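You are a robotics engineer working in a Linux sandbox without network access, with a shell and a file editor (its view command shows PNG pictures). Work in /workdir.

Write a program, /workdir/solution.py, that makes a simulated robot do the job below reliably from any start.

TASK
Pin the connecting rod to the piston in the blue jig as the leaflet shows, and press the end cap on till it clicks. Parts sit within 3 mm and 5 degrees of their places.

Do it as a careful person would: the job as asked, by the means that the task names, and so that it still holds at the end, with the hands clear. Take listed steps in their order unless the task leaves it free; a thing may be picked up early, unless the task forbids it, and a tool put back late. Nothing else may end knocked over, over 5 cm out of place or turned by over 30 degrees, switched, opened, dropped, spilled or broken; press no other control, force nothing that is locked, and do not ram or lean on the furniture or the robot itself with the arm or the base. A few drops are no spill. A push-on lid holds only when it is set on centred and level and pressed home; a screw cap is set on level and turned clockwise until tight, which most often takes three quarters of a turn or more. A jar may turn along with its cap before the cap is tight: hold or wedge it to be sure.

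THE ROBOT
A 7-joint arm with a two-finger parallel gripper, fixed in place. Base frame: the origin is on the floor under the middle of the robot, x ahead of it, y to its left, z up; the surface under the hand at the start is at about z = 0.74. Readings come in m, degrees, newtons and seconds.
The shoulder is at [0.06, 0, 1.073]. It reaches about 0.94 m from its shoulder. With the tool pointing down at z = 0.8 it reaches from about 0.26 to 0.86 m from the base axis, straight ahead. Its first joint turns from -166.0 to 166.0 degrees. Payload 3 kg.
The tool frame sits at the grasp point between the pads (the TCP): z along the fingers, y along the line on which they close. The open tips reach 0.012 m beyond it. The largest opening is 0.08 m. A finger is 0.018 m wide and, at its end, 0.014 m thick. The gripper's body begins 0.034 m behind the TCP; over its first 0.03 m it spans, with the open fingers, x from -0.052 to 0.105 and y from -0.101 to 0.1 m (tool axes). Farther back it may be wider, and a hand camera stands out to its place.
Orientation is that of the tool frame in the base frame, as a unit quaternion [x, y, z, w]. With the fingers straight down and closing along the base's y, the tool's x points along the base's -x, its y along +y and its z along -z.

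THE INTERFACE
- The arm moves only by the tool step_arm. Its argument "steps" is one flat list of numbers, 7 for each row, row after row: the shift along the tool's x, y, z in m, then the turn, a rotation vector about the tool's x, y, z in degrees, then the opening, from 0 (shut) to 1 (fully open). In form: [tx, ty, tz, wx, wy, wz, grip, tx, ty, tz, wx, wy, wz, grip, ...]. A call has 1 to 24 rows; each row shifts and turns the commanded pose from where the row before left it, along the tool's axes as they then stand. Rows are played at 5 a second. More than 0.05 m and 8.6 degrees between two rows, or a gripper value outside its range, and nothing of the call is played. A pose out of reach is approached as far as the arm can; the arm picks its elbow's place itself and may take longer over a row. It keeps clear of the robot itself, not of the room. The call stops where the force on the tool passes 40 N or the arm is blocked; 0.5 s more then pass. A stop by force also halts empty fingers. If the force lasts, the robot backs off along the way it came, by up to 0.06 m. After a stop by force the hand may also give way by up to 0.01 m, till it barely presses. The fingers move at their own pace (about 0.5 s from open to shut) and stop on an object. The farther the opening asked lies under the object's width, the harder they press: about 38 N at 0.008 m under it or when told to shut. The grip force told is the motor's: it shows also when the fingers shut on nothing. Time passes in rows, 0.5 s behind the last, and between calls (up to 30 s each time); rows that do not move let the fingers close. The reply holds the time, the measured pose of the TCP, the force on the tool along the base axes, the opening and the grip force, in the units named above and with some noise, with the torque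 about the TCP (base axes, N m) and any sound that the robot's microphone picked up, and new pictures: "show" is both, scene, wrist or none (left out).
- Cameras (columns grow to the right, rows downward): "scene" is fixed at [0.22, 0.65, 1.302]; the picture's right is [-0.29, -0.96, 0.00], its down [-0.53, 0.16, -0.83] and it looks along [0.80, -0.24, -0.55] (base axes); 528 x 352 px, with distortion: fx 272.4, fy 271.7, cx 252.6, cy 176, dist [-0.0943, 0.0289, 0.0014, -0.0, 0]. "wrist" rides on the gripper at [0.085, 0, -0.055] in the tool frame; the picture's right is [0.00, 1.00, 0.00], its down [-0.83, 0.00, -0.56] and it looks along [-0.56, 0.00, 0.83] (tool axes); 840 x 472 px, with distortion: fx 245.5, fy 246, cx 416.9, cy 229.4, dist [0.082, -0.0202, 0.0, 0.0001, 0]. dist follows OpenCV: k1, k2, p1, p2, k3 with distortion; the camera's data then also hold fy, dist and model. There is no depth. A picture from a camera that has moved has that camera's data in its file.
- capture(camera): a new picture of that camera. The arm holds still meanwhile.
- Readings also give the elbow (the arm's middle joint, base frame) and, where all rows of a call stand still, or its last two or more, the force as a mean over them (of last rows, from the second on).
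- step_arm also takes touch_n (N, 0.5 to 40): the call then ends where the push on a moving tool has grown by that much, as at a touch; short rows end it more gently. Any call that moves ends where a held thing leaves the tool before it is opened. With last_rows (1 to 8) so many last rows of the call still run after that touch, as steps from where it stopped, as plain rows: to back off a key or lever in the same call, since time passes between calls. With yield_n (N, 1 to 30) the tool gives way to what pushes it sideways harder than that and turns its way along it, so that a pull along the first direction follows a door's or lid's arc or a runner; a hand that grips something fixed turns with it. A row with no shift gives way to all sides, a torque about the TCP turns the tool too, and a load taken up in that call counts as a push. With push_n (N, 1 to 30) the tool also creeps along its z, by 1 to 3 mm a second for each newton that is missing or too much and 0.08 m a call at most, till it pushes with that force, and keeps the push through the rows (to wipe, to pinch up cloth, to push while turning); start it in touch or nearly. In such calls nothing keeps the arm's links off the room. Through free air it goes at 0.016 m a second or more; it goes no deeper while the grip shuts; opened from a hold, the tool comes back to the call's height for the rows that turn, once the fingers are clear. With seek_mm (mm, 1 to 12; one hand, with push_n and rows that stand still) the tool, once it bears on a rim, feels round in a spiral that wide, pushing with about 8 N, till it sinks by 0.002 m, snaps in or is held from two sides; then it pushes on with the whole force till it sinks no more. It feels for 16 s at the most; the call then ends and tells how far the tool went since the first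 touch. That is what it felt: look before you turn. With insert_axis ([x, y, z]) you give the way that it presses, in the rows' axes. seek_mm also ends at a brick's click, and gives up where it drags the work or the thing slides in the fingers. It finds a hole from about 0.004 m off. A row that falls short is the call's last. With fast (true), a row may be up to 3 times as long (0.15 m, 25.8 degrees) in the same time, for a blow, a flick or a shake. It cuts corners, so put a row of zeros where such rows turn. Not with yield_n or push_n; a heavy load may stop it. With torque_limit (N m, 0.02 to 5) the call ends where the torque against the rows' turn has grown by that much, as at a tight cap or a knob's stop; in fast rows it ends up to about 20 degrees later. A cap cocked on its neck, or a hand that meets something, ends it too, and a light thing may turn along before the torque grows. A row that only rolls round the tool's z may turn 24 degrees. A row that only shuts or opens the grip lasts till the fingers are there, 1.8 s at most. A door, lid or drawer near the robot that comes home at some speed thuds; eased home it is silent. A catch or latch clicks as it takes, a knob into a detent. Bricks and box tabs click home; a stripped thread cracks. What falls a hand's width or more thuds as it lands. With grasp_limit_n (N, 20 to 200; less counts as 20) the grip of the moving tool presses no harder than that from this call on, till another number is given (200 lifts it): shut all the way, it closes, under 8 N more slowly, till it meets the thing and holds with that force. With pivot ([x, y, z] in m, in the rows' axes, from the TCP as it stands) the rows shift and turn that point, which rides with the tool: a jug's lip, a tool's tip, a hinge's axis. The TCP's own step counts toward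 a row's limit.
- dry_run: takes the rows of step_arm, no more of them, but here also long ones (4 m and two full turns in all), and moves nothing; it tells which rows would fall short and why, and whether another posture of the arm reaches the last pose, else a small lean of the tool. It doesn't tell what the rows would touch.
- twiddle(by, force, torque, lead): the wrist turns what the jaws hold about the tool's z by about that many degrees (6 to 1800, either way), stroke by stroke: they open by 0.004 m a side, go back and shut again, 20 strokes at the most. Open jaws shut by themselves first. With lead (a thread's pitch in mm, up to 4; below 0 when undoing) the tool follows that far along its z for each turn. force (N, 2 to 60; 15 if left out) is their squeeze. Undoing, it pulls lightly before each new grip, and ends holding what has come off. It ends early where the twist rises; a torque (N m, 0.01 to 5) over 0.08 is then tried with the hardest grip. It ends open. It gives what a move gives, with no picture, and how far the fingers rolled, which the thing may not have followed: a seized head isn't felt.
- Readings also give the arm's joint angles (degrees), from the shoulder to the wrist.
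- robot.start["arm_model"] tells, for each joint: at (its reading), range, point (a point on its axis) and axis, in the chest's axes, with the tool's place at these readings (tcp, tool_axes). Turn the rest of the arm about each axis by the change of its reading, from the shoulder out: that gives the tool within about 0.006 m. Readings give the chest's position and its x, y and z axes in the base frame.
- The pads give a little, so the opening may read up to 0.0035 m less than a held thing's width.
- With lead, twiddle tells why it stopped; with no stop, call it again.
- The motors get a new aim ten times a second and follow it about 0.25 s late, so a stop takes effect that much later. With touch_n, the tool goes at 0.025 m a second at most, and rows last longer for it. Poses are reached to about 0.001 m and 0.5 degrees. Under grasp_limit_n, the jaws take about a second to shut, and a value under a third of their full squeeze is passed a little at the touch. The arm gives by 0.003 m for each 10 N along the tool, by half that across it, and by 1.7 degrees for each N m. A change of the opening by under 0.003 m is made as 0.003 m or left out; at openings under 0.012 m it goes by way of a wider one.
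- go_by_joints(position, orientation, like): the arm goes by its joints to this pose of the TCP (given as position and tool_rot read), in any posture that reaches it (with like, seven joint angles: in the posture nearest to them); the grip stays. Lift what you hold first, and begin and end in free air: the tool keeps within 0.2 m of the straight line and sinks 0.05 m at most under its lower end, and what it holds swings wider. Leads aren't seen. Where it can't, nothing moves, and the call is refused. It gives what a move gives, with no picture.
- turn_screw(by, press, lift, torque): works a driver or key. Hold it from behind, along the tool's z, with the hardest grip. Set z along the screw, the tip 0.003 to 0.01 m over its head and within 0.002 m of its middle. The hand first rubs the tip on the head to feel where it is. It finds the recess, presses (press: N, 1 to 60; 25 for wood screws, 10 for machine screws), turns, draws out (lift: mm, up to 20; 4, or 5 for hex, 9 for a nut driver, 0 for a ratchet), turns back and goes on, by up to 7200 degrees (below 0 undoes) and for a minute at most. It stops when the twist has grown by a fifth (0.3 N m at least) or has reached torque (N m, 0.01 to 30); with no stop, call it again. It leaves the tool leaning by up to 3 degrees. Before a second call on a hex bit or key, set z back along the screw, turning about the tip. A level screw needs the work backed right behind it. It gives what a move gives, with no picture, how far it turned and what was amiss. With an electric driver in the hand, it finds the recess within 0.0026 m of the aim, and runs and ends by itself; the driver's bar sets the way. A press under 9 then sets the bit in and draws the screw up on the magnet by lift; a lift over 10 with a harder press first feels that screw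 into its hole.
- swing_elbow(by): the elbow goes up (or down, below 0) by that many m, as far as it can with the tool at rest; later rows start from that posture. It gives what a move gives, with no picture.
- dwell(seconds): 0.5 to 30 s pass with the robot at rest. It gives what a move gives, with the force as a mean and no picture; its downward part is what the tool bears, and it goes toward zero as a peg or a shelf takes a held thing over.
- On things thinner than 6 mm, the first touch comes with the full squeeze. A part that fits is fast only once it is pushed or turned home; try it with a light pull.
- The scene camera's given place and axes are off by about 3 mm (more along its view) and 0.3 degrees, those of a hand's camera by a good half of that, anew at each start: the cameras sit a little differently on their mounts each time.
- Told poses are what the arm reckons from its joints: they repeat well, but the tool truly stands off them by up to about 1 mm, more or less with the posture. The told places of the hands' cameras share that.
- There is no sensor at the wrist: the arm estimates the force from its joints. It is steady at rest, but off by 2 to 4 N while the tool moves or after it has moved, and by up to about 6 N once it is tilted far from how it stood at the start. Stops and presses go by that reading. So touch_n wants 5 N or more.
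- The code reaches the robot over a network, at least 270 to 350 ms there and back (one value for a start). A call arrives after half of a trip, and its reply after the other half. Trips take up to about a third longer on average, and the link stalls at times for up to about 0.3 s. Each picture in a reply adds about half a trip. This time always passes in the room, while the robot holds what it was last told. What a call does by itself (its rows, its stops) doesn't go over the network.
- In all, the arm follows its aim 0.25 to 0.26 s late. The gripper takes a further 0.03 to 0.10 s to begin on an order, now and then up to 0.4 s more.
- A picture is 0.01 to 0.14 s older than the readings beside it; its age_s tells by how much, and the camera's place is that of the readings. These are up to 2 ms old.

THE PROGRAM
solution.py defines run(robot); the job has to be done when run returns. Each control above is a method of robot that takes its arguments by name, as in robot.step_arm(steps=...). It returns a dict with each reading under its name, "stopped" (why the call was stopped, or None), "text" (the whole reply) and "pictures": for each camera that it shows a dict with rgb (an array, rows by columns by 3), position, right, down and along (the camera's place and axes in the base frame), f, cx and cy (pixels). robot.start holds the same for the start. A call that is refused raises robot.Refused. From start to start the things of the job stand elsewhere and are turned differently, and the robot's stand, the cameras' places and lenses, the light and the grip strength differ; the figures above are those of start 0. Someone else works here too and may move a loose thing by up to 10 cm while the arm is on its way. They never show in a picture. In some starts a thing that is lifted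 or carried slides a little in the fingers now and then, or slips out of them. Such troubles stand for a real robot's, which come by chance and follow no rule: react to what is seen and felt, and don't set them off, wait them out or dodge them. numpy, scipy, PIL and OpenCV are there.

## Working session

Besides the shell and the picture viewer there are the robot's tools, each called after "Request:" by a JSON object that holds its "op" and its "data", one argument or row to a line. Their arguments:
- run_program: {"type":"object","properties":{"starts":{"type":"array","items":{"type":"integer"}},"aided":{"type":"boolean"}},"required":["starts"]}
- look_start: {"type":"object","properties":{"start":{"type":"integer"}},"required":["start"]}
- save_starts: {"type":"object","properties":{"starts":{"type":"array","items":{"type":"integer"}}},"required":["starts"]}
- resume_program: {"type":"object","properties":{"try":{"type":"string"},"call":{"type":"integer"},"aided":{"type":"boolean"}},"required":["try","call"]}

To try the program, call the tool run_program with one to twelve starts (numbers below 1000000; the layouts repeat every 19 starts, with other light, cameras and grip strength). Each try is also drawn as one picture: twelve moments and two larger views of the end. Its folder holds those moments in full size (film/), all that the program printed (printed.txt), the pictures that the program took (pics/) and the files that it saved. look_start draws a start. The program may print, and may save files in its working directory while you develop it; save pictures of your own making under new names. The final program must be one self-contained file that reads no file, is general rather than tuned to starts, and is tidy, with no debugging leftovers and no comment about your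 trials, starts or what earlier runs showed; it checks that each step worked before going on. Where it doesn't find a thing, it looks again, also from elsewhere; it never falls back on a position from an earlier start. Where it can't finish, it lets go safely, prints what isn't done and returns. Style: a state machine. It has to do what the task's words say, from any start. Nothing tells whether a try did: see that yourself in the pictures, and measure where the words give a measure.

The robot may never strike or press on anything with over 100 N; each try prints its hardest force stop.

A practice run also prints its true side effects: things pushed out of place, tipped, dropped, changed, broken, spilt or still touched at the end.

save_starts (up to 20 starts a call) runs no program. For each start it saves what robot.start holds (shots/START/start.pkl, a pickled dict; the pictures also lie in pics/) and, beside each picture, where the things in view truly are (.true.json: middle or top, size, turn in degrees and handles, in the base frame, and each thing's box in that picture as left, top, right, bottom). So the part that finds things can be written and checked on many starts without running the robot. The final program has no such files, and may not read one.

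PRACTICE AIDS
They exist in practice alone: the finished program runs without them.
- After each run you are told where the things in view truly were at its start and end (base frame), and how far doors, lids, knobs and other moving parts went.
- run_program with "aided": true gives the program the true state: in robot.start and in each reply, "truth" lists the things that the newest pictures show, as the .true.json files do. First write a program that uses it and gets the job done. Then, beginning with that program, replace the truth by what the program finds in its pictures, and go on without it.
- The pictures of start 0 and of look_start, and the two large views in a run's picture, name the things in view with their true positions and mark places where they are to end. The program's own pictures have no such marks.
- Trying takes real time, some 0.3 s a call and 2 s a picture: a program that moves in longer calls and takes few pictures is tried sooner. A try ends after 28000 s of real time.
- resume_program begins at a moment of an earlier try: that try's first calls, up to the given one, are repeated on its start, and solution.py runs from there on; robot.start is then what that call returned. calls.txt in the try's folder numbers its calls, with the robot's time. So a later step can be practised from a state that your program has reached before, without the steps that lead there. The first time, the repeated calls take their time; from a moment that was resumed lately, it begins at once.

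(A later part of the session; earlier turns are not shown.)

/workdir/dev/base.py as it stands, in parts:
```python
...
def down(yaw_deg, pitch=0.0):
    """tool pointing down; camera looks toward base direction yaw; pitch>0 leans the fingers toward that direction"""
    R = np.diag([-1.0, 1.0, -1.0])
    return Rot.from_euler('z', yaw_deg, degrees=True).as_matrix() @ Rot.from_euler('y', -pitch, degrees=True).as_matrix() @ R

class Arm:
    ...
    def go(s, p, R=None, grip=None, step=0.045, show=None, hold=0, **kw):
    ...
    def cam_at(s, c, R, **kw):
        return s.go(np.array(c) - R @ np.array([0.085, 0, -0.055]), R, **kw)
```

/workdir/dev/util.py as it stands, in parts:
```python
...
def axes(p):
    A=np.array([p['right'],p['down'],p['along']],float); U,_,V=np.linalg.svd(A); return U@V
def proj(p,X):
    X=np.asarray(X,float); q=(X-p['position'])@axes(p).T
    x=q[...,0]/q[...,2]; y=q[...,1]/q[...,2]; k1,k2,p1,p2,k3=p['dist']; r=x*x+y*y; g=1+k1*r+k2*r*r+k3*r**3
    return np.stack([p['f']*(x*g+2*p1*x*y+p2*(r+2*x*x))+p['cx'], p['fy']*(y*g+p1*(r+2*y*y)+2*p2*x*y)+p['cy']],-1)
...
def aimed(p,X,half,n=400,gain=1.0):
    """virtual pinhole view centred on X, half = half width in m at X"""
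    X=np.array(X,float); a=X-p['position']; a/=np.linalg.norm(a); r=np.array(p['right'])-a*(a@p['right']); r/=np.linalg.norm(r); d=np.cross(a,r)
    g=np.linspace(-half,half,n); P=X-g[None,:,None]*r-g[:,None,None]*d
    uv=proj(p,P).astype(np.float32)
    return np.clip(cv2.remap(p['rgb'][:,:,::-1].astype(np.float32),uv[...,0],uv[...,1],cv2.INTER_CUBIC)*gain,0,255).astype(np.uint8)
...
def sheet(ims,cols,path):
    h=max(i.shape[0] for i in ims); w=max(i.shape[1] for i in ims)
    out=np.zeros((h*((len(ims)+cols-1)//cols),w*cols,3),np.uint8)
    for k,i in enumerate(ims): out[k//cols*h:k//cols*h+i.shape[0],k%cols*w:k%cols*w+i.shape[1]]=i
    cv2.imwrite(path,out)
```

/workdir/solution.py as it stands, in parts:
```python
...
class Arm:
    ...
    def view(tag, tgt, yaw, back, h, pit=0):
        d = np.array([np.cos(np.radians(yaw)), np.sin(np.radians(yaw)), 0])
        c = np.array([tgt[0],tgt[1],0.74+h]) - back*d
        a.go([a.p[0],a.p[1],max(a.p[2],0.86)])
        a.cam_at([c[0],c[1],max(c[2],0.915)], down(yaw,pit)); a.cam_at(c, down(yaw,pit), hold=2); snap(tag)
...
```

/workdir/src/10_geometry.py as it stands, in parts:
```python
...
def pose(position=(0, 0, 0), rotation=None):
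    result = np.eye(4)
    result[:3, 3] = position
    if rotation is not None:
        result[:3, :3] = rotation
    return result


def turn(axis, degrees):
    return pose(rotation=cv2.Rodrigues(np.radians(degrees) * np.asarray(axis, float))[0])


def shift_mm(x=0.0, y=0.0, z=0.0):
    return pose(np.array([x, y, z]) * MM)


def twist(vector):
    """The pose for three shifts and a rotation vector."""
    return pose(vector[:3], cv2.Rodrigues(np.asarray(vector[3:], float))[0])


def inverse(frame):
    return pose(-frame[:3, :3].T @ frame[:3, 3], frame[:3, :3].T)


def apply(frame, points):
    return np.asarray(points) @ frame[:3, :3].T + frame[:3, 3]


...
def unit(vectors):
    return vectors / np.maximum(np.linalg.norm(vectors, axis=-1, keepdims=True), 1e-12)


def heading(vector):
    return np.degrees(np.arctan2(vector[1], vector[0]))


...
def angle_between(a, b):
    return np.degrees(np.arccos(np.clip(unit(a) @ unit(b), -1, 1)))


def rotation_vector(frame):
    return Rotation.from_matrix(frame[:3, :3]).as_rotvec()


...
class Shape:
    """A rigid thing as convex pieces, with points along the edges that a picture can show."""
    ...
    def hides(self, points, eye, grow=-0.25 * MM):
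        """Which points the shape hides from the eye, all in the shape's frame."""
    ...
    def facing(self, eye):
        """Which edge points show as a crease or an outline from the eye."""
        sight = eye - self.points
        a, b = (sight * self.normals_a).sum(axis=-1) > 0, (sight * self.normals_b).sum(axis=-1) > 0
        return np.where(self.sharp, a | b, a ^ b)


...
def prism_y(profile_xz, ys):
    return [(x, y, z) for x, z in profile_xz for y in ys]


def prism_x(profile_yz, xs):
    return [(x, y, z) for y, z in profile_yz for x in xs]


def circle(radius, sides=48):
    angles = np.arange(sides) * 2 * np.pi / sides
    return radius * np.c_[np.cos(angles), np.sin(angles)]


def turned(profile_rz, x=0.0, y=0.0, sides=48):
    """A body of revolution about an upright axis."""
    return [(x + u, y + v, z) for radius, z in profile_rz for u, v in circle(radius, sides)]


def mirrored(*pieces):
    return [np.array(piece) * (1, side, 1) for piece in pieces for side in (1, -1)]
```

View /workdir/pics/a.png

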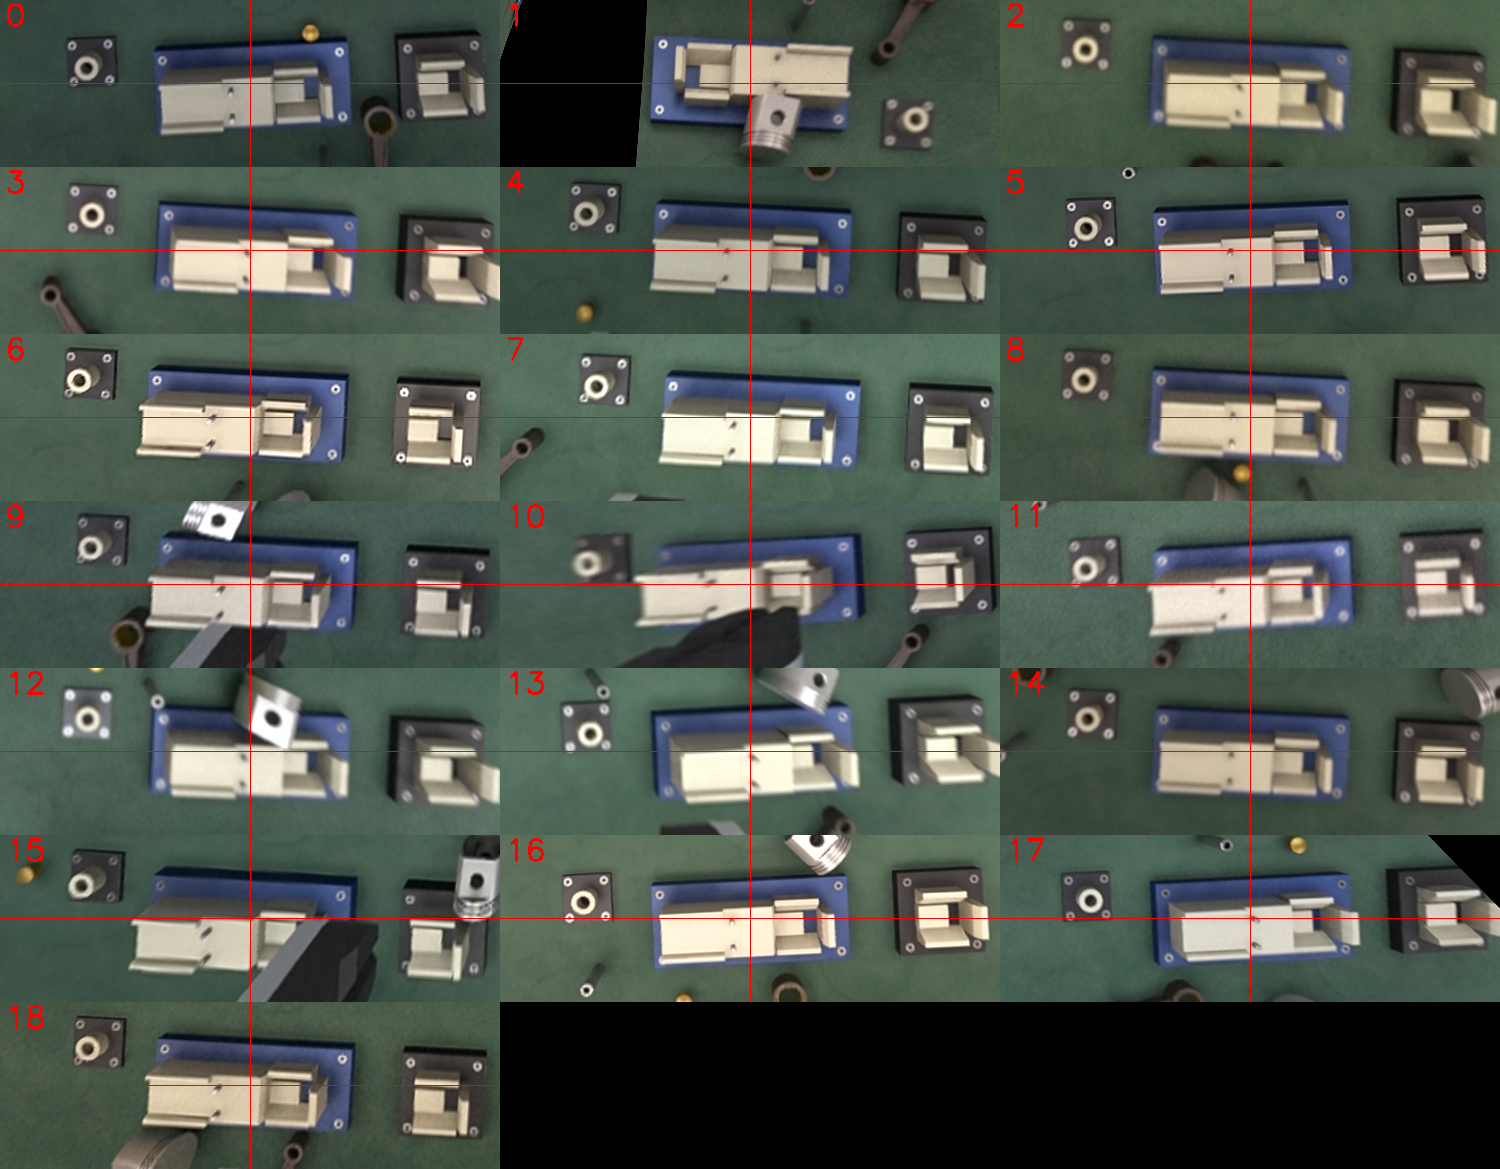

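```bash
cd /workdir; cat > src/30_vision.py <<'EOF'
# ---------------------------------------------------------------- pictures

class View:
    """One picture, its camera and the gripper as it stood."""

    def __init__(self, picture, tool=None, opening=0.0):
        u, _, vt = np.linalg.svd(np.c_[picture['right'], picture['down'], picture['along']])
        self.told = pose(picture['position'], u @ vt)
        self.camera = self.told
        self.tool, self.opening = tool, opening
        self.focal = np.array([picture['f'], picture.get('fy', picture['f'])])
        self.centre = np.array([picture['cx'], picture['cy']])
        self.lens = np.array(picture.get('dist', np.zeros(5)), float)
        self.rgb = np.asarray(picture['rgb'], np.float32)
        self.size = np.array(self.rgb.shape[1::-1])
        self.tones = np.log(self.rgb + 0.5 * np.median(self.rgb))
        self.open = np.ones(self.rgb.shape[:2], np.float32)
        if tool is not None:
            self.open *= 1 - self.cover(gripper_shape(opening), tool, 5)

    @property
    def eye(self):
        return self.camera[:3, 3]

    def project(self, points, camera=None):
        """Pixels of points in the base frame; those outside the lens's field go off the picture."""
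        camera = self.camera if camera is None else camera
        local = (points - camera[:3, 3]) @ camera[:3, :3]
        depth = np.maximum(local[..., 2], 1e-4)
        x, y = local[..., 0] / depth, local[..., 1] / depth
        r = x * x + y * y
        k1, k2, p1, p2, k3 = self.lens
        gain = np.where(r < 3.8, 1 + r * (k1 + r * (k2 + r * k3)), 1.0)
        bent = np.stack([x * gain + 2 * p1 * x * y + p2 * (r + 2 * x * x),
                         y * gain + p1 * (r + 2 * y * y) + 2 * p2 * x * y], axis=-1)
        return np.clip(bent * self.focal + self.centre, -3000, 3000)

    @staticmethod
    def read(image, pixels):
        flat = pixels.reshape(-1, 2).astype(np.float32)
        padded = np.pad(flat, ((0, -len(flat) % 1000), (0, 0))).reshape(-1, 1000, 2)
        values = cv2.remap(image, padded, None, cv2.INTER_LINEAR).reshape(-1, *image.shape[2:])
        return values[:len(flat)].reshape(pixels.shape[:-1] + image.shape[2:])

    def cover(self, shape, frame, grow_px=0):
        """The mask of a shape's outline in the picture."""
        mask = np.zeros(self.rgb.shape[:2], np.uint8)
        for hull in shape.hulls:
            corners = apply(frame, hull.points[hull.simplices])
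            steps = np.linspace(0, 1, 8 if len(corners) < 40 else 1, endpoint=False)[:, None, None, None]
            points = (corners + steps * (np.roll(corners, 1, axis=1) - corners)).reshape(-1, 3)
            points = points[(points - self.eye) @ self.camera[:3, 2] > 5 * MM]
            if len(points) > 2:
                cv2.fillConvexPoly(mask, cv2.convexHull(self.project(points).round().astype(np.int32)), 1)
        return cv2.dilate(mask, np.ones((2 * grow_px + 1,) * 2, np.uint8)).astype(np.float32)


class Match:
    """The edge points of a shape that a view shows, each with the picture's edge nearest to it."""

    def __init__(self, view, shape, frame, reach_px, others=()):
        eye = apply(inverse(frame), view.eye)
        index = np.flatnonzero(shape.facing(eye))
        self.expected = shape.lengths[index].sum()
        index = index[~shape.hides(shape.points[index], eye)]
        points = apply(frame, shape.points[index])
        pixels = view.project(points)
        keep = (view.read(view.open, pixels) > 0.99) & np.all((pixels > 5) & (pixels < view.size - 6), axis=1)
        for other, place in others:
            back = inverse(place)
            keep[keep] = ~other.hides(apply(back, points[keep]), apply(back, view.eye))
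        index, points, pixels = index[keep], points[keep], pixels[keep]
        along = view.project(points + 0.1 * MM * shape.tangents[index] @ frame[:3, :3].T) - pixels
        self.view, self.points = view, shape.points[index]
        self.lengths = np.linalg.norm(along, axis=1) * shape.lengths[index] / (0.1 * MM)
        along = unit(along)
        self.normals = along[:, ::-1] * (1, -1)
        self.offsets, self.strengths = self._search(view, pixels, along, reach_px)
        self.targets = pixels + self.offsets[:, None] * self.normals

    def _search(self, view, pixels, along, reach_px):
        if not len(pixels):
            return np.zeros(0), np.zeros(0)
        step = 0.5
        offsets = np.arange(-reach_px - 3 * step, reach_px + 3.5 * step, step)
        line = pixels[:, None] + offsets[:, None] * self.normals[:, None]
        profile = sum(view.read(view.tones, line + side * along[:, None]) for side in (-1.2, 0, 1.2)) / 3
        slope = np.linalg.norm(profile[:, 4:] + profile[:, 3:-1] - profile[:, 1:-3] - profile[:, :-4], axis=2) / 3
        before, middle, after, offsets = slope[:, :-2], slope[:, 1:-1], slope[:, 2:], offsets[3:-3]
        merit = np.minimum(middle, 0.1 + 0.2 * middle) * np.exp(-(offsets / reach_px) ** 2)
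        merit *= (middle >= before) & (middle > after)
        pick = np.arange(len(pixels)), merit.argmax(axis=1)
        a, b, c = before[pick], middle[pick], after[pick]
        fine = np.clip(0.5 * (a - c) / np.minimum(a - 2 * b + c, -1e-6), -0.5, 0.5)
        return offsets[pick[1]] + step * fine, np.clip((b - 0.012) / 0.04, 0, 1) * (merit[pick] > 0)

    def errors(self, frame, camera=None):
        return ((self.view.project(apply(frame, self.points), camera) - self.targets) * self.normals).sum(axis=1)

    @property
    def weights(self):
        return self.strengths * np.minimum(self.lengths, 6.0) / 6.0


def robust_solve(errors, weights, prior, scale_px, rounds=3):
    """Gauss-Newton for the small change that makes the errors least; prior holds its usual sizes."""
    prior = np.asarray(prior, float)
    change = np.zeros(len(prior))
    now = errors(change)
    slopes = np.array([(errors(1e-5 * axis) - now) / 1e-5 for axis in np.eye(len(prior))]).T * prior
    for _ in range(rounds):
        trust = weights / (1 + ((now + slopes @ change) / scale_px) ** 2) ** 2
        change = -np.linalg.solve(slopes.T * trust @ slopes + np.eye(len(prior)) * scale_px ** 2,
                                  slopes.T @ (trust * now))
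    return change * prior


def agreement(matches):
    """The share of the visible edges that the pictures confirm."""
    confirmed = sum((m.lengths * m.strengths * np.exp(-(m.offsets / 1.0) ** 2)).sum() for m in matches)
    return confirmed / (sum(m.lengths.sum() for m in matches) + 10.0)


FREE = (0.01, 0.01, 0.01, 0.2, 0.2, 0.2)
RESTING = (0.01, 0.01, 1e-4, 1e-4, 1e-4, 0.2)


def fit(views, shape, frame, freedom=FREE, reaches=(6, 4, 3, 2, 1.5), others=()):
    """Draws a pose onto the edges in the views. Freedom is given along and about the base axes."""
    def changed(vector):
        return pose(frame[:3, 3] + vector[:3], twist(vector)[:3, :3] @ frame[:3, :3])

    for reach in reaches:
        matches = [Match(view, shape, frame, reach, others) for view in views]
        weights = np.concatenate([m.weights for m in matches])
        frame = changed(robust_solve(lambda v: np.concatenate([m.errors(changed(v)) for m in matches]),
                                     weights, freedom, reach / 2))
    return frame, agreement([Match(view, shape, frame, 2.0, others) for view in views])


EOF
cat > src/20_models.py <<'EOF'
def gripper_shape(opening):
    half = opening / MM / 2
    finger = box((-9, 9), (half, half + 14), (-8, 12)) + box((-10.5, 10.5), (half + 4, half + 26.5), (-42, -30))
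    return Shape(mirrored(finger) + [box((-52, 24), (-101, 101), (-95, -34))], spacing_mm=6)
EOF
cat > dev/dims.py <<'EOF'
import sys; sys.path.insert(0,'dev')
from util import *
for f in ('10_geometry','20_models','30_vision'): exec(open(f'src/{f}.py').read())
from scipy.optimize import least_squares
def load(run):
    return [(View(s[0],pose(s[1],s[2]),0.08),s[3] if len(s)>3 else 'jig',s[0]) for s in pickle.load(open(f'runs/{run}/shots.pkl','rb'))]
def draw(v,shape,frame,k=4,pad=12,size=None):
    m=Match(v,shape,frame,2); uv=v.project(apply(frame,m.points))
    if len(uv)==0: return np.zeros((9,9,3),np.uint8)
    lo=np.maximum(uv.min(0)-pad,0).astype(int); hi=np.minimum(uv.max(0)+pad,v.size).astype(int)
    if size: k=size/max(hi-lo)
    im=cv2.resize(np.clip(v.rgb[lo[1]:hi[1],lo[0]:hi[0],::-1]*1.3,0,255).astype(np.uint8),None,fx=k,fy=k,interpolation=cv2.INTER_CUBIC)
    for p,o,s in zip(uv,m.offsets,m.strengths):
        cv2.circle(im,tuple(((p-lo+.5)*k-.5).round().astype(int)),1,(0,255,0) if abs(o)<0.7 and s>0.5 else (0,0,255),-1)
    return im
def jig(d):
    g=type('D',(),d)
    P=[box((-g.px,g.px),(-g.py,g.py),(0,g.pz)),
       prism_y([(g.s0,g.pz),(g.s1,g.pz),(g.s1,g.sc),(g.s2,g.sz),(g.s0,g.sz)],(-g.sy,g.sy)),
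       box((g.w0,g.pad1),(-g.pady,g.pady),(g.pz,g.padz)),
       prism_y([(g.t0,g.pz),(g.t1,g.pz),(g.t1,g.tz),(g.t2,g.tz),(g.t0,g.tc)],(-g.ty,g.ty))]
    P+=mirrored(prism_x([(g.r0,g.sz),(g.sy,g.sz),(g.sy,g.rz),(g.r1,g.rz)],(g.s0,g.rx)),
       prism_x([(g.wy0,g.pz),(g.wy1,g.pz),(g.wy1,g.wz),(g.wy2,g.wz),(g.wy0,g.wc)],(g.w0,g.w1)),
       turned([(g.dr,g.sz),(g.dr,g.dz)],g.dx,g.dy,24))
    return P,[((sx*g.cx,sy*g.cy,g.pz+g.cz),g.cr,Z) for sx in(1,-1) for sy in (1,-1)]
JD=dict(px=116.7,py=50,pz=8.5,s0=-103,s1=26,sc=23.3,s2=22.7,sz=28.3,sy=27.2,w0=27,pad1=60.7,pady=13,padz=15,t0=78.9,t1=90.4,tz=33.5,t2=83.3,tc=27,ty=18.1,r0=20.8,rz=33.1,r1=22.4,rx=-33,wy0=14.1,wy1=31.2,wz=22.7,wy2=25,wc=12,w1=77.5,dr=2.8,dz=34.5,dx=-23.3,dy=15,cx=106.7,cy=39.3,cz=0.3,cr=5.5)
def fit_dims(build,d,sets,rounds=(3,2,1.5,1.5),calib=False,fixed=()):
    """sets: [views, frame]; edge points follow the dims by finite differences of nearest-edge distance"""
    d=dict(d); keys=[k for k in d if k not in fixed]
    for reach in rounds:
        sh=Shape(*build(d)); alt=[]
        M=[[Match(v,sh,s[1],reach) for v in s[0]] for s in sets]
        from scipy.spatial import cKDTree
        tree=cKDTree(sh.points); disp=[]
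        for k in keys:
            a=Shape(*build({**d,k:d[k]+0.02})); _,j=cKDTree(np.c_[a.points,a.normals_a*.002+a.normals_b*.002]).query(np.c_[sh.points,sh.normals_a*.002+sh.normals_b*.002])
            dd=a.points[j]-sh.points; dd-=sh.tangents*(dd*sh.tangents).sum(1,keepdims=True); dd[np.linalg.norm(dd,axis=1)>0.1e-3]=0; disp.append(dd/0.02e-3)
        disp=np.array(disp); idx=[[tree.query(m.points)[1] if len(m.points) else np.zeros(0,int) for m in ms] for ms in M]; n=len(keys); ns=len(sets)
        def err(x):
            D=np.tensordot(x[:n],disp,1); out=[]
            for si,(s,ms,ix) in enumerate(zip(sets,M,idx)):
                F=s[1]@twist(x[n+12*si:n+12*si+6]); E=twist(x[n+12*si+6:n+12*si+12])
                for m,i in zip(ms,ix): out.append(((m.view.project(apply(F,m.points+D[i]),m.view.camera@E)-m.targets)*m.normals).sum(1))
            return np.concatenate(out)
        w=np.concatenate([m.weights for ms in M for m in ms])
        x=robust_solve(err,w,[1e-3]*n+(list(FREE)+([.002]*3+[.004]*3 if calib else [1e-7]*6))*ns,reach/2)
        for k,v in zip(keys,x): d[k]+=v*1e3
        for si,s in enumerate(sets):
            s[1]=s[1]@twist(x[n+12*si:n+12*si+6])
            for v in s[0]: v.camera=v.camera@twist(x[n+12*si+6:n+12*si+12])
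        print('agree',[round(agreement(ms),2) for ms in M])
    print({k:round(float(v),2) for k,v in d.items()}); return d
if __name__=='__main__':
    A=load('002_start0'); B=load('003_start4'); C=load('003_start0')
    va=[v for v,t,_ in A[5:]]; vb=[v for v,t,_ in B if t=='jig']
    sh=Shape(*jig(JD))
    fa,q=fit(va,sh,pose((0.6364,0.1832,0.74))@turn(Z,90)); fb,q2=fit(vb,sh,pose((0.5865,0.033,0.74))@turn(Z,90),reaches=(12,8,6,4,3,2)); print(q,q2,fb[:3,3])
    sets=[[va,fa],[vb,fb]]
    d=fit_dims(jig,JD,sets,calib=True,rounds=(4,3,2,1.5,1.5))
    Es=[]
    for s in sets:
        v=s[0][0]; E=inverse(v.told)@v.camera; Es.append(E)
        print(s[1][:3,3],np.degrees(rotation_vector(s[1])),'told mount',np.mean([(inverse(v.tool)@v.told)[:3,3] for v in s[0]],0)*1e3,'calibrated',np.mean([(inverse(v.tool)@v.camera)[:3,3] for v in s[0]],0)*1e3,np.degrees(Rotation.from_matrix([(inverse(v.tool)@v.camera)[:3,:3] for v in s[0]]).mean().as_rotvec()))
        sh=Shape(*jig(d))
        for v in s[0]:
            f,q=fit([v],sh,s[1],freedom=(.01,.01,.01,1e-5,1e-5,1e-5),reaches=(2,1.5,1.5)); print('   ',((f-s[1])[:3,3]*1e3).round(2),round(q,2))
    pickle.dump((d,Es),open('dev/jig.pkl','wb'))
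    sheet([draw(va[1],sh,sets[0][1],size=1200),draw(vb[3],sh,sets[1][1],size=700)],1,'pics/a.png')
EOF
time python3 dev/dims.py
```

```text
0.6251812907238219 0.45409086715296415 [0.58398059 0.03316996 0.74276103]
agree [np.float64(0.59), np.float64(0.42)]
agree [np.float64(0.77), np.float64(0.74)]
agree [np.float64(0.81), np.float64(0.8)]
agree [np.float64(0.82), np.float64(0.81)]
agree [np.float64(0.82), np.float64(0.82)]
{'px': 117.05, 'py': 49.62, 'pz': 12.77, 's0': -102.78, 's1': 26.14, 'sc': 27.4, 's2': 23.1, 'sz': 32.47, 'sy': 27.16, 'w0': 27.42, 'pad1': 61.12, 'pady': 13.02, 'padz': 19.76, 't0': 78.96, 't1': 90.69, 'tz': 37.94, 't2': 83.49, 'tc': 31.92, 'ty': 18.11, 'r0': 20.43, 'rz': 37.6, 'r1': 22.38, 'rx': -32.34, 'wy0': 13.78, 'wy1': 31.19, 'wz': 27.14, 'wy2': 24.95, 'wc': 15.81, 'w1': 77.67, 'dr': 3.01, 'dz': 38.25, 'dx': -22.61, 'dy': 14.89, 'cx': 106.59, 'cy': 39.01, 'cz': 0.7, 'cr': 5.04}
[0.6363601  0.18292451 0.73719571] [-0.0914201  -0.21545883 89.99377567] told mount [ 84.60076018   0.26703702 -54.91004444] calibrated [ 8.56394442e+01 -1.94819141e-02 -5.54263697e+01] [-26.9849238  -26.96642435  86.93870774]
    [-0.16 -0.28  0.22] 0.86
    [ 0.11  0.05 -0.08] 0.85
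    [ 0.03 -0.02  0.06] 0.86
    [-0.04 -0.05 -0.07] 0.83
    [-0.01  0.22 -0.22] 0.71
    [-0.03 -0.31  0.27] 0.82
    [-0.03  0.07  0.22] 0.84
[0.58439752 0.03272281 0.73894331] [-7.95882997e-02 -2.10000786e-01  9.00201873e+01] told mount [ 8.52649458e+01  5.34289521e-02 -5.48572383e+01] calibrated [ 84.18125472   0.67498743 -54.70793542] [-26.74335798 -26.69869764  86.98843563]
    [-0.06  0.01  0.01] 0.9
    [-0.22  0.09  0.03] 0.84
    [-0.01  0.05 -0.11] 0.86
    [ 0.29  0.   -0.03] 0.81
    [0.07 0.02 0.11] 0.83
    [-0.05 -0.08 -0.05] 0.78
    [-0.02  0.12 -0.06] 0.83
    [-0.03  0.03 -0.08] 0.85
    [ 0.08 -0.06  0.09] 0.88
    [ 0.12 -0.06 -0.13] 0.84
    [ 0.04 -0.04 -0.07] 0.85
real	0m9.326s
user	0m9.273s
sys	0m0.701s
```

```bash
cd /workdir; cat > dev/dims2.py <<'EOF'
exec(open('dev/dims.py').read().split("if __name__")[0])
d,Es=pickle.load(open('dev/jig.pkl','rb'))
A=load('002_start0'); B=load('003_start4'); C=load('003_start0')
for v,_,_ in A+C: v.camera=v.told@Es[0]
for v,_,_ in B: v.camera=v.told@Es[1]
def along_x(p): return np.array(p)[:,[2,0,1]]
def piston(d):
    g=type('D',(),d)
    a=np.linspace(-1,1,21)*np.arcsin(g.fl/g.sr); prof=[(s*g.sr*np.cos(t),g.sr*np.sin(t)) for t in a for s in(1,-1)]
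    return [along_x(turned([(g.r,g.b0),(g.r,g.c0),(g.r-g.ch,g.c1)])),prism_x(prof,(g.sk,g.b0))],[((0,0,s*g.fl),g.br,s*Z) for s in(1,-1)]
PD=dict(r=27,sr=27,fl=22,b0=12.5,c0=29,c1=30,ch=1,sk=-22,br=8)
def rod(d):
    g=type('D',(),d)
    return [turned([(g.R,-g.h),(g.R,g.h)]),turned([(g.r,-g.h),(g.r,g.h)],g.L),[(x,s*y,t*g.hs) for x,y in((16,g.w0),(80,g.w1)) for s in(1,-1) for t in(1,-1)]],[((x,0,s*g.h),r,s*Z) for s in(1,-1) for x,r in((0,g.Ri),(g.L,g.ri))]
RD=dict(R=20,h=8,r=12,L=88,w0=9,w1=6.5,hs=5.5,Ri=14,ri=8)
def pin(d):
    g=type('D',(),d)
    return [turned([(g.r-1,-g.h),(g.r,1-g.h),(g.r,g.h-1),(g.r-1,g.h)],sides=32)],[((0,0,s*g.h),g.ri,s*Z) for s in(1,-1)]
ND=dict(r=7,h=17.75,ri=4)
out=[]
vp=[v for v,t,_ in B if t=='piston'][:7]+[[v for v,t,_ in B if t=='piston'][-1]]; vq=[v for v,t,_ in C]
sh=Shape(*piston(PD)); sets=[]
for vs,c,yaw,roll in((vp,(0.432,0.192,0.764),61,0),(vq,(0.784,0.013,0.764),-116,180)):
    best=max((fit(vs,sh,pose(c)@turn(Z,yaw+k)@turn(Y,-10)@turn(X,roll)@shift_mm(-4),reaches=(12,8,6,4,3,2))+(k,) for k in(0,180)),key=lambda r:r[1]); print(best[1:]); sets.append([vs,best[0]])
PD=fit_dims(piston,PD,sets,rounds=(4,3,2,2,1.5)); sh=Shape(*piston(PD))
for s in sets: print(s[1][:3,3],heading(s[1][:3,0]),angle_between(s[1][:3,2],Z)); out+=[draw(s[0][i],sh,s[1],size=420) for i in (1,3)]
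vr=[v for v,t,_ in B if t=='rod'][:5]; sh=Shape(*rod(RD))
f,q=fit(vr,sh,pose((0.436,0.113,0.748))@turn(Z,172)@shift_mm(-40),reaches=(12,8,6,4,3,2)); sets=[[vr,f]]
RD=fit_dims(rod,RD,sets,rounds=(4,3,2,2,1.5)); sh=Shape(*rod(RD)); s=sets[0]; print(s[1][:3,3],angle_between(s[1][:3,2],Z)); out+=[draw(s[0][i],sh,s[1],size=420) for i in (1,3)]
vr=[v for v,t,_ in B if t=='pin']; sh=Shape(*pin(ND),spacing_mm=2)
f,q=fit(vr,sh,pose((0.681,0.102,0.757)),freedom=(.01,.01,.01,1e-4,1e-4,1e-4),reaches=(8,6,4,3,2)); sets=[[vr,f]]
ND=fit_dims(pin,ND,sets,rounds=(2,2,1.5),fixed=['h']); s=sets[0]; print(s[1][:3,3]); out+=[draw(s[0][i],sh,s[1],size=420) for i in (2,3)]
sheet(out,4,'pics/a.png')
def tri(*obs):
    A_=np.zeros((3,3));b=np.zeros(3)
    for i,uv in obs:
        v,_,p=A[i]; p=dict(p,position=v.eye,right=v.camera[:3,0],down=v.camera[:3,1],along=v.camera[:3,2]); dd=ray(p,[uv])[0]; M=np.eye(3)-np.outer(dd,dd); A_+=M; b+=M@v.eye
    return (np.linalg.solve(A_,b)*1e3).round(1)
print('leaflet',tri((0,(278,6)),(3,(104,81)),(4,(378,92))),tri((0,(794,7)),(3,(806,86))),tri((0,(300,358)),(1,(121,405)),(2,(370,406))),tri((0,(764,359)),(1,(724,411))))
print('cradle screws',tri((8,(381,126)),(6,(719,119))),tri((8,(390,251)),(6,(634,250))))
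J=pose((0.63636,0.18292,0.738))@turn(Z,90)
def onz(i,uv,z):
    v,_,p=A[i]; p=dict(p,position=v.eye,right=v.camera[:3,0],down=v.camera[:3,1],along=v.camera[:3,2]); dd=ray(p,[uv])[0]; return (apply(inverse(J),v.eye+dd*(0.738+z/1e3-v.eye[2])/dd[2])*1e3).round(1)
print('cradle plate',[onz(8,u,12) for u in((358,101),(575,99),(375,262),(521,263),(381,126),(545,126),(390,251),(509,252))],'stop',onz(8,(535,187),37.2),'wall',onz(8,(399,151),26.4))
print('socket screws',(apply(inverse(J),np.array([tri((9,(425,82)),(7,(111,74))),tri((9,(520,80)),(7,(213,77))),tri((9,(424,172)),(7,(168,169))),tri((9,(500,172)),(7,(252,171))),tri((9,(469,134)),(7,(179,128)))])/1e3)*1e3).round(1))
print('socket plate',[onz(9,u,4) for u in((409,62),(540,60),(411,184),(507,184))],[onz(9,u,14) for u in((440,134),(498,134),(454,134),(484,134))])
EOF
time python3 dev/dims2.py
```

```text
(np.float64(0.5161738581569881), 180)
(np.float64(0.4782552396207087), 180)
agree [np.float64(0.5), np.float64(0.45)]
agree [np.float64(0.61), np.float64(0.52)]
agree [np.float64(0.66), np.float64(0.59)]
agree [np.float64(0.68), np.float64(0.61)]
agree [np.float64(0.69), np.float64(0.62)]
{'r': 27.05, 'sr': 27.16, 'fl': 21.17, 'b0': 13.78, 'c0': 29.71, 'c1': 30.56, 'ch': 2.99, 'sk': -21.78, 'br': 7.51}
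[0.43330764 0.19545801 0.76412243] -119.44081201691058 9.917631713733186
[0.78327757 0.00978965 0.76225028] 64.51302056538935 169.75985080442442
agree [np.float64(0.54)]
agree [np.float64(0.71)]
agree [np.float64(0.74)]
agree [np.float64(0.76)]
agree [np.float64(0.79)]
{'R': 19.75, 'h': 8.07, 'r': 11.27, 'L': 88.08, 'w0': 8.92, 'w1': 5.65, 'hs': 4.92, 'Ri': 14.27, 'ri': 7.11}
[0.47504954 0.10808667 0.74685611] 0.7929755034313042
agree [np.float64(0.63)]
agree [np.float64(0.66)]
agree [np.float64(0.66)]
{'r': 7.03, 'h': 17.75, 'ri': 3.65}
[0.67961724 0.10217036 0.75748363]
leaflet [812.   76.  743.7] [813.3 497.9 742.4] [ 958.1   79.2 1003.6] [ 937.   471.6 1000.2]
cradle screws [597.2 371.8 750.2] [675.5 371.9 750.9]
cradle plate [array([179. ,  49.7,  12. ]), array([279. ,  50.2,  12. ]), array([177.8, -50.1,  12. ]), array([279.9, -50.2,  12. ]), array([188.8,  39.2,  12. ]), array([269.2,  39. ,  12. ]), array([188.8, -40.2,  12. ]), array([269.6, -40.5,  12. ])] stop [260.7  18.4  37.2] wall [198.2  31.6  26.4]
socket screws [[-219.9   57.1    4.7]
 [-175.7   57.2    4.7]
 [-219.6   13.3    5. ]
 [-175.7   13.     4.8]
 [-197.3   35.8   10.8]]
socket plate [array([-227.4,   64.7,    4. ]), array([-168.6,   64.6,    4. ]), array([-227.3,    5.5,    4. ]), array([-169.8,    5.5,    4. ])] [array([-212.2,   36.5,   14. ]), array([-183.8,   36.3,   14. ]), array([-205.3,   36.5,   14. ]), array([-190.6,   36.4,   14. ])]
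real	0m4.507s
user	0m4.624s
sys	0m0.595s
```

View /workdir/pics/a.png

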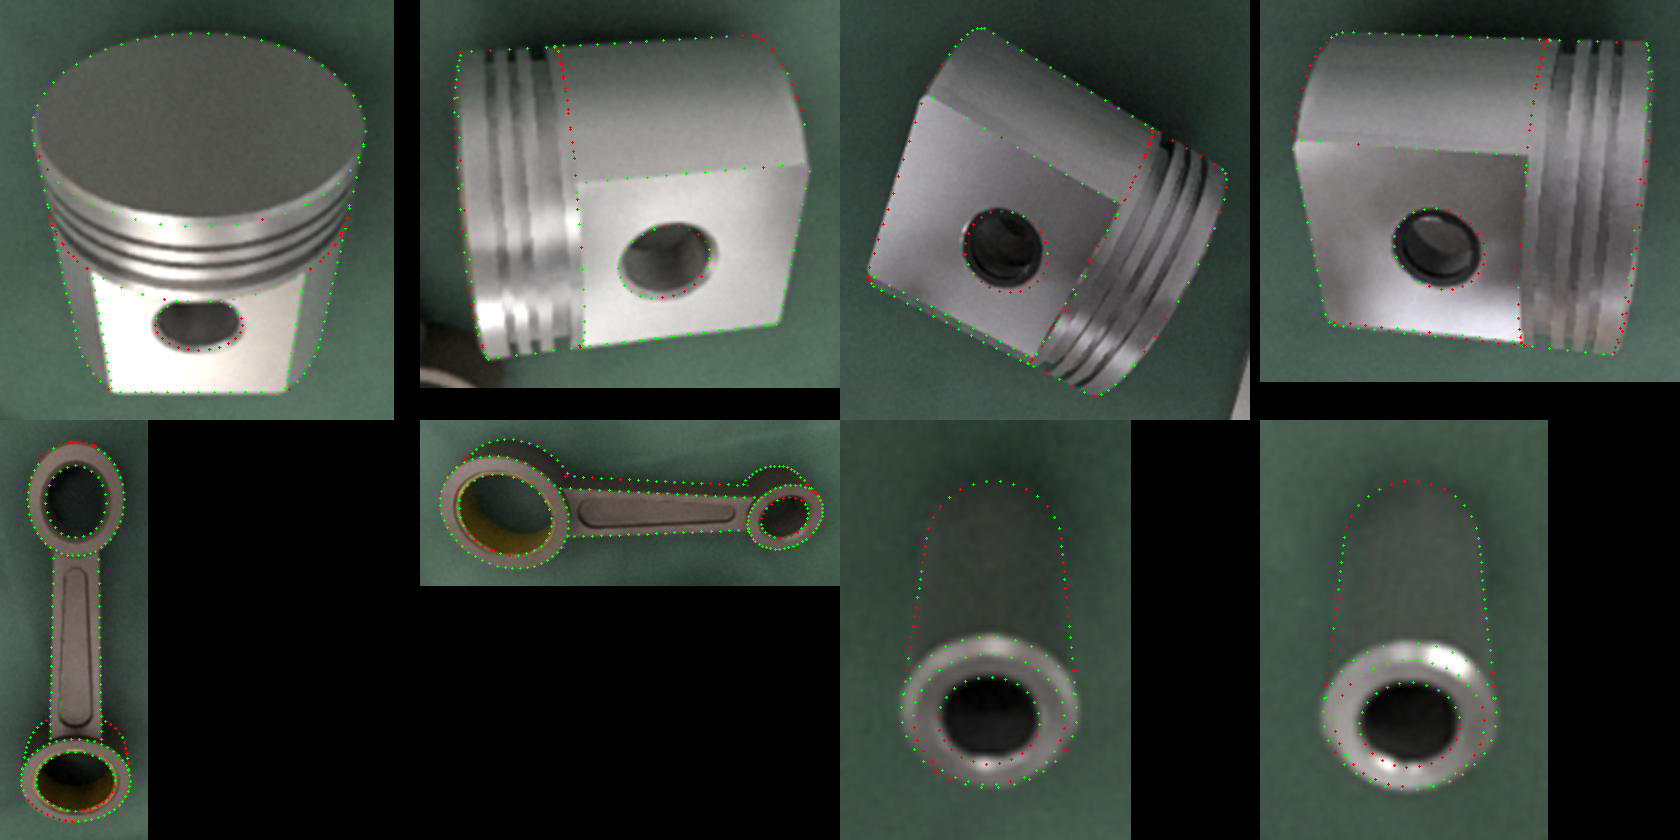

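```bash
cd /workdir; cat dev/base.py > solution.py; cat >> solution.py <<'EOF'

def run(robot):
    a = Arm(robot)
    T = {t['name']:t for t in robot.start['truth']}
    shots=[]
    def snap(tag,cam='wrist'):
        r = robot.capture(camera=cam); shots.append((dict(r['pictures'][cam]), a.p, a.R, tag, r['grip_width']))
    def pr(tag): print(tag, a.last['time_s'], a.last['position'], a.last['tool_rot'], a.last['ft_force'], a.last.get('mean force'), a.last['grip_width'], a.last['stopped'])
    def raw(rows, **k): a.last = robot.step_arm(steps=[float(x) for r in rows for x in r], **k)
    sc = robot.start['pictures']['scene']
    for yaw,pit,ro in ((0,0,-45),(0,0,0),(90,0,0)):
        R = Rot.from_euler('x',-ro,degrees=True).as_matrix() @ down(yaw,pit)
        a.go(np.array([0.52,0.28,1.06]), R, hold=2); snap('hand','scene')
    a.go((0.6,-0.1,0.9),down(0))
    C=T['end cap']['centre']
    for yaw,back,h in [(0,0.02,0.085),(0,0.05,0.085),(0,0.12,0.075),(60,0.05,0.085),(60,0.12,0.075),(-60,0.05,0.085)]:
        d = np.array([np.cos(np.radians(yaw)), np.sin(np.radians(yaw)), 0])
        c=np.array([C[0],C[1],0.74+h])-back*d
        a.go(a.p+[0,0,0.04]); a.cam_at(c+[0,0,0.04], down(yaw)); a.cam_at(c, down(yaw), hold=2); snap('cap')
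    a.go((0.6,-0.25,0.9),down(0))
    a.go((0.5,-0.25,0.80),down(0),hold=1); pr('arrive')
    for g in (0.75,0.5,0.25,0.0):
        raw([[0]*6+[g]]*2); snap('fingers'); pr('zero')
    for i in range(4): raw([[0.0003,0,0,0,0,0,0]]); pr('x-.3')
    for i in range(4): raw([[0,0.0003,0,0,0,0,0]]); pr('y+.3')
    for i in range(3): raw([[0,0,0,0,0.2,0,0]]); pr('rot')
    a.grip=0
    for i in range(3): a.go((0.5,-0.25,0.765),down(0)); pr('abs')
    raw([[0,0,0.002,0,0,0,0]]*12,touch_n=5); pr('touch'); print(a.last['text'])
    for i in range(2): raw([[0]*7]*2); pr('zero')
    for i in range(3): raw([[0,0,0.002,0,0,0,0]]+[[0]*7]*2); pr('press')
    for i in range(2): raw([[0]*7]*2); pr('zero')
    raw([[0,0,-0.02,0,0,0,0]]); pr('up')
    r=robot.dry_run(steps=[0,0,-0.1,0,0,0,0, -0.6,0,0,0,0,0,0]); print({k:v for k,v in r.items() if k!='pictures'})
    r=robot.dry_run(steps=[0,0,-0.1,0,0,0,0, 0,0,0,0,0,170,0]); print(r['text'])
    r=robot.dry_run(steps=[0,0,-0.1,0,0,0,0, 0,0,0,0,0,70,0]); print(r['text'])
    pickle.dump(shots,open('shots.pkl','wb'))
EOF
```

```text
(no output)
```

Request:
{"op": "run_program", "data": {
  "starts": [4],
  "aided": true
}}

```text
start 4: the program crashed; ended at 3 s after 2 calls; force stops 0; side effects: none; picture: runs/004_start4/film.png
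truly, at the start (base frame, m): piston middle [0.432, 0.192, 0.765], turned 61.0 degrees; connecting rod middle [0.436, 0.113, 0.748], turned -8.0 degrees; piston pin middle [0.681, 0.102, 0.758], turned -16.0 degrees; end cap middle [0.674, -0.165, 0.745], turned -61.0 degrees
truly, at the end (base frame, m): piston middle [0.432, 0.192, 0.765], turned 61.0 degrees; connecting rod middle [0.436, 0.113, 0.748], turned -8.0 degrees; piston pin middle [0.681, 0.102, 0.758], turned -16.0 degrees
Traceback (most recent call last):
  File "solution.py", line 48, in run
    a.go(np.array([0.52,0.28,1.06]), R, hold=2); snap('hand','scene')
                                                 ~~~~^^^^^^^^^^^^^^^^
  File "solution.py", line 42, in snap
    r = robot.capture(camera=cam); shots.append((dict(r['pictures'][cam]), a.p, a.R, tag, r['grip_width']))
                                                                                          ~^^^^^^^^^^^^^^
KeyError: 'grip_width'
```

```bash
cd /workdir; sed -i "s/tag, r\['grip_width'\]))/tag, a.last['grip_width']))/" solution.py
```

```text
(no output)
```

Request:
{"op": "run_program", "data": {
  "starts": [4],
  "aided": true
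}}

```text
start 4: the program ran to its end; ended at 84 s after 67 calls; force stops 0; side effects: none; picture: runs/005_start4/film.png
truly, at the start (base frame, m): piston middle [0.432, 0.192, 0.765], turned 61.0 degrees; connecting rod middle [0.436, 0.113, 0.748], turned -8.0 degrees; piston pin middle [0.681, 0.102, 0.758], turned -16.0 degrees; end cap middle [0.674, -0.165, 0.745], turned -61.0 degrees
truly, at the end (base frame, m): piston middle [0.432, 0.192, 0.765], turned 61.0 degrees; connecting rod middle [0.436, 0.113, 0.748], turned -8.0 degrees; piston pin middle [0.681, 0.102, 0.758], turned -16.0 degrees; end cap middle [0.674, -0.165, 0.745], turned -61.0 degrees
pped in row 9: the force on the tool changed by as much as was asked; the commanded pose now lies on the row's line, as far along as the tool got
time_s: 72.5
position: [0.5, -0.2501, 0.7526]
tool_rot: [-0.003, 1.0, -0.003, -0.001]
ft_force: [-0.7, 2.6, 1.3]
torque: [-0.51, 0.13, 0.38]
grip_width: 0.0
grasp_force: 18.9
joint angles: [-12.2, 31.5, -14.0, 132.5, 22.9, 18.1, -46.3]
elbow: [0.2841, -0.069, 1.3]
joints allow a turn about the tool's z of: [190.0, -220.0]
chest position: [0.0001, 0.0001, 1.073]
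chest axes: [[1.0, 0.0, 0.0], [0.0, 1.0, 0.0], [0.0, 0.0, 1.0]]
stopped in row 9: the force on the tool changed by as much as was asked; the commanded pose now lies on the row's line, as far along as the tool got
zero 73.8 [0.5001, -0.2501, 0.7526] [-0.003, 1.0, -0.003, -0.001] [0.0, 2.5, 0.3] [-0.05, 2.23, 0.21] 0.0 None
zero 75.0 [0.5, -0.2501, 0.7526] [-0.003, 1.0, -0.003, -0.001] [-0.1, 2.2, 0.1] [0.0, 2.29, 0.18] 0.0 None
press 76.5 [0.5, -0.2501, 0.7525] [-0.003, 1.0, -0.002, -0.001] [-1.4, 2.9, 4.8] [-1.6, 3.09, 4.9] 0.0 None
press 78.0 [0.5, -0.2501, 0.7525] [-0.003, 1.0, -0.002, 0.0] [-3.4, 3.8, 10.1] [-3.38, 4.0, 10.03] 0.0 None
press 79.4 [0.5, -0.2501, 0.7525] [-0.003, 1.0, -0.001, 0.0] [-5.1, 4.8, 15.1] [-5.0, 4.91, 14.98] 0.0 None
zero 80.7 [0.5, -0.2501, 0.7525] [-0.003, 1.0, -0.001, 0.0] [-5.2, 5.0, 15.1] [-5.07, 4.92, 15.07] 0.0 None
zero 81.9 [0.5, -0.2501, 0.7525] [-0.003, 1.0, -0.001, 0.0] [-5.0, 4.9, 15.2] [-5.08, 4.9, 15.07] 0.0 None
up 83.0 [0.4998, -0.2501, 0.766] [-0.003, 1.0, -0.003, -0.001] [0.0, 1.7, 0.1] None 0.0 None
{'stopped': None, 'text': 'would fall short: row 2 (row 2: the arm is stretched; short by 0.272 m and 0.0 degrees; no clear posture reaches the last pose from here)', 'would fall short': 'row 2 (row 2: the arm is stretched; short by 0.272 m and 0.0 degrees; no clear posture reaches the last pose from here)', 'truth': [{'name': 'piston', 'centre': [0.432, 0.192, 0.765], 'size': [0.052, 0.054, 0.054], 'yaw': 61.0, 'tilt': 10, 'foot_top_z': [0.734, 0.796]}, {'name': 'connecting rod', 'centre': [0.436, 0.113, 0.748], 'size': [0.12, 0.04, 0.016], 'yaw': -8.0, 'tilt': 0, 'foot_top_z': [0.74, 0.756]}, {'name': 'piston pin', 'centre': [0.681, 0.102, 0.758], 'size': [0.014, 0.014, 0.036], 'yaw': -16.0, 'tilt': 0, 'foot_top_z': [0.74, 0.775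]}, {'name': 'end cap', 'centre': [0.674, -0.165, 0.745], 'size': [0.019, 0.019, 0.01], 'yaw': -61.0, 'tilt': 0, 'foot_top_z': [0.74, 0.75]}]}
every row is in reach
every row is in reach
```

```bash
cd /workdir; head -20 runs/005_start4/printed.txt | cut -c1-150; python3 -c "
import sys; sys.path.insert(0,'dev')
from util import *
S=pickle.load(open('runs/005_start4/shots.pkl','rb'))
ims=[]
for p,t,R,tag,g in S[:3]:
    # orthographic picture in the tool plane that faces the camera most
    v=R.T@(p['position']-t); u=R[:,0] if abs(v[1])>abs(v[0]) else R[:,1]
    gx=np.arange(-0.125,0.125,0.0005); gz=np.arange(-0.22,0.03,0.0005)
    P=t+gx[None,:,None]*u+gz[:,None,None]*R[:,2]; uv=proj(p,P).astype(np.float32)
    im=cv2.remap(np.ascontiguousarray(p['rgb'][:,:,::-1]),uv[...,0],uv[...,1],cv2.INTER_CUBIC)
    for x in range(50,500,100): cv2.line(im,(x,0),(x,500),(0,0,255))
    for y in range(40,500,100): cv2.line(im,(0,y),(500,y),(0,0,255))
    print(v.round(2)); ims.append(im)
ims+=[aimed(s[0],[0.673, -0.165, 0.745],0.016,500,1.3) for s in S if s[3]=='cap'][1:4]
sheet(ims,3,'pics/a.png')
sheet([cv2.resize(s[0]['rgb'][260:472,240:600,::-1],None,fx=2,fy=2,interpolation=cv2.INTER_CUBIC) for s in S if s[3]=='fingers'][2:],2,'pics/b.png')
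"
```

```text
arrive 47.5 [0.4993, -0.2507, 0.8004] [0.003, 1.0, -0.001, -0.001] [0.9, 2.9, -0.9] None 0.08 None
zero 48.9 [0.4994, -0.2505, 0.8004] [0.003, 1.0, -0.001, -0.001] [1.0, 2.8, -0.9] [0.83, 2.69, -0.8] 0.0601 None
zero 50.9 [0.4994, -0.2505, 0.8004] [0.003, 1.0, -0.001, -0.001] [0.9, 2.5, -0.8] [0.87, 2.68, -0.82] 0.04 None
zero 52.9 [0.4994, -0.2505, 0.8004] [0.003, 1.0, -0.001, -0.001] [0.6, 2.5, -1.0] [0.85, 2.67, -0.78] 0.0201 None
zero 54.8 [0.4994, -0.2506, 0.8004] [0.003, 1.0, -0.001, -0.001] [0.8, 2.6, -0.7] [0.85, 2.7, -0.83] 0.0 None
x-.3 56.4 [0.4994, -0.2506, 0.8004] [0.003, 1.0, -0.001, -0.001] [0.8, 2.9, -0.9] None 0.0 None
x-.3 57.4 [0.4994, -0.2506, 0.8004] [0.003, 1.0, -0.001, -0.001] [0.8, 2.8, -0.8] None 0.0 None
x-.3 58.4 [0.4986, -0.2508, 0.8006] [0.003, 1.0, -0.001, -0.001] [-0.2, 3.4, 0.2] None 0.0 None
x-.3 59.5 [0.4986, -0.2506, 0.8004] [0.003, 1.0, -0.001, -0.001] [-0.3, 3.5, 0.1] None 0.0 None
y+.3 60.5 [0.4986, -0.2506, 0.8004] [0.003, 1.0, -0.001, -0.001] [-0.4, 3.3, 0.1] None 0.0 None
y+.3 61.6 [0.4986, -0.2506, 0.8004] [0.003, 1.0, -0.001, -0.001] [-0.5, 3.5, 0.2] None 0.0 None
y+.3 62.6 [0.4979, -0.2501, 0.8003] [0.003, 1.0, -0.001, -0.001] [-0.4, 2.9, 0.6] None 0.0 None
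y+.3 63.7 [0.4979, -0.2501, 0.8002] [0.003, 1.0, -0.001, -0.001] [-0.3, 3.1, 0.7] None 0.0 None
rot 64.7 [0.498, -0.2501, 0.8003] [0.003, 1.0, -0.004, -0.003] [-1.3, 2.5, 0.7] None 0.0 None
rot 65.7 [0.498, -0.25, 0.8002] [0.003, 1.0, -0.004, -0.003] [-1.6, 2.6, 0.7] None 0.0 None
rot 66.8 [0.4979, -0.25, 0.8001] [0.003, 1.0, -0.002, -0.008] [-1.5, 1.9, 0.0] None 0.0 None
abs 67.8 [0.5009, -0.2497, 0.7656] [-0.002, 1.0, -0.002, 0.0] [-1.4, 1.8, 0.6] None 0.0 None
abs 68.9 [0.5, -0.2498, 0.7642] [0.003, 1.0, 0.002, 0.002] [-2.5, 0.9, 0.6] None 0.0 None
abs 69.9 [0.4998, -0.2502, 0.7648] [-0.003, 1.0, -0.003, -0.002] [-1.7, 1.0, -0.3] None 0.0 None
touch 72.5 [0.5, -0.2501, 0.7526] [-0.003, 1.0, -0.003, -0.001] [-0.7, 2.6, 1.3] None 0.0 stopped in row 9: the force on the tool changed by as much a
[ 0.12  0.33 -0.02]
[ 0.12  0.22 -0.24]
[-0.22  0.12 -0.24]
```

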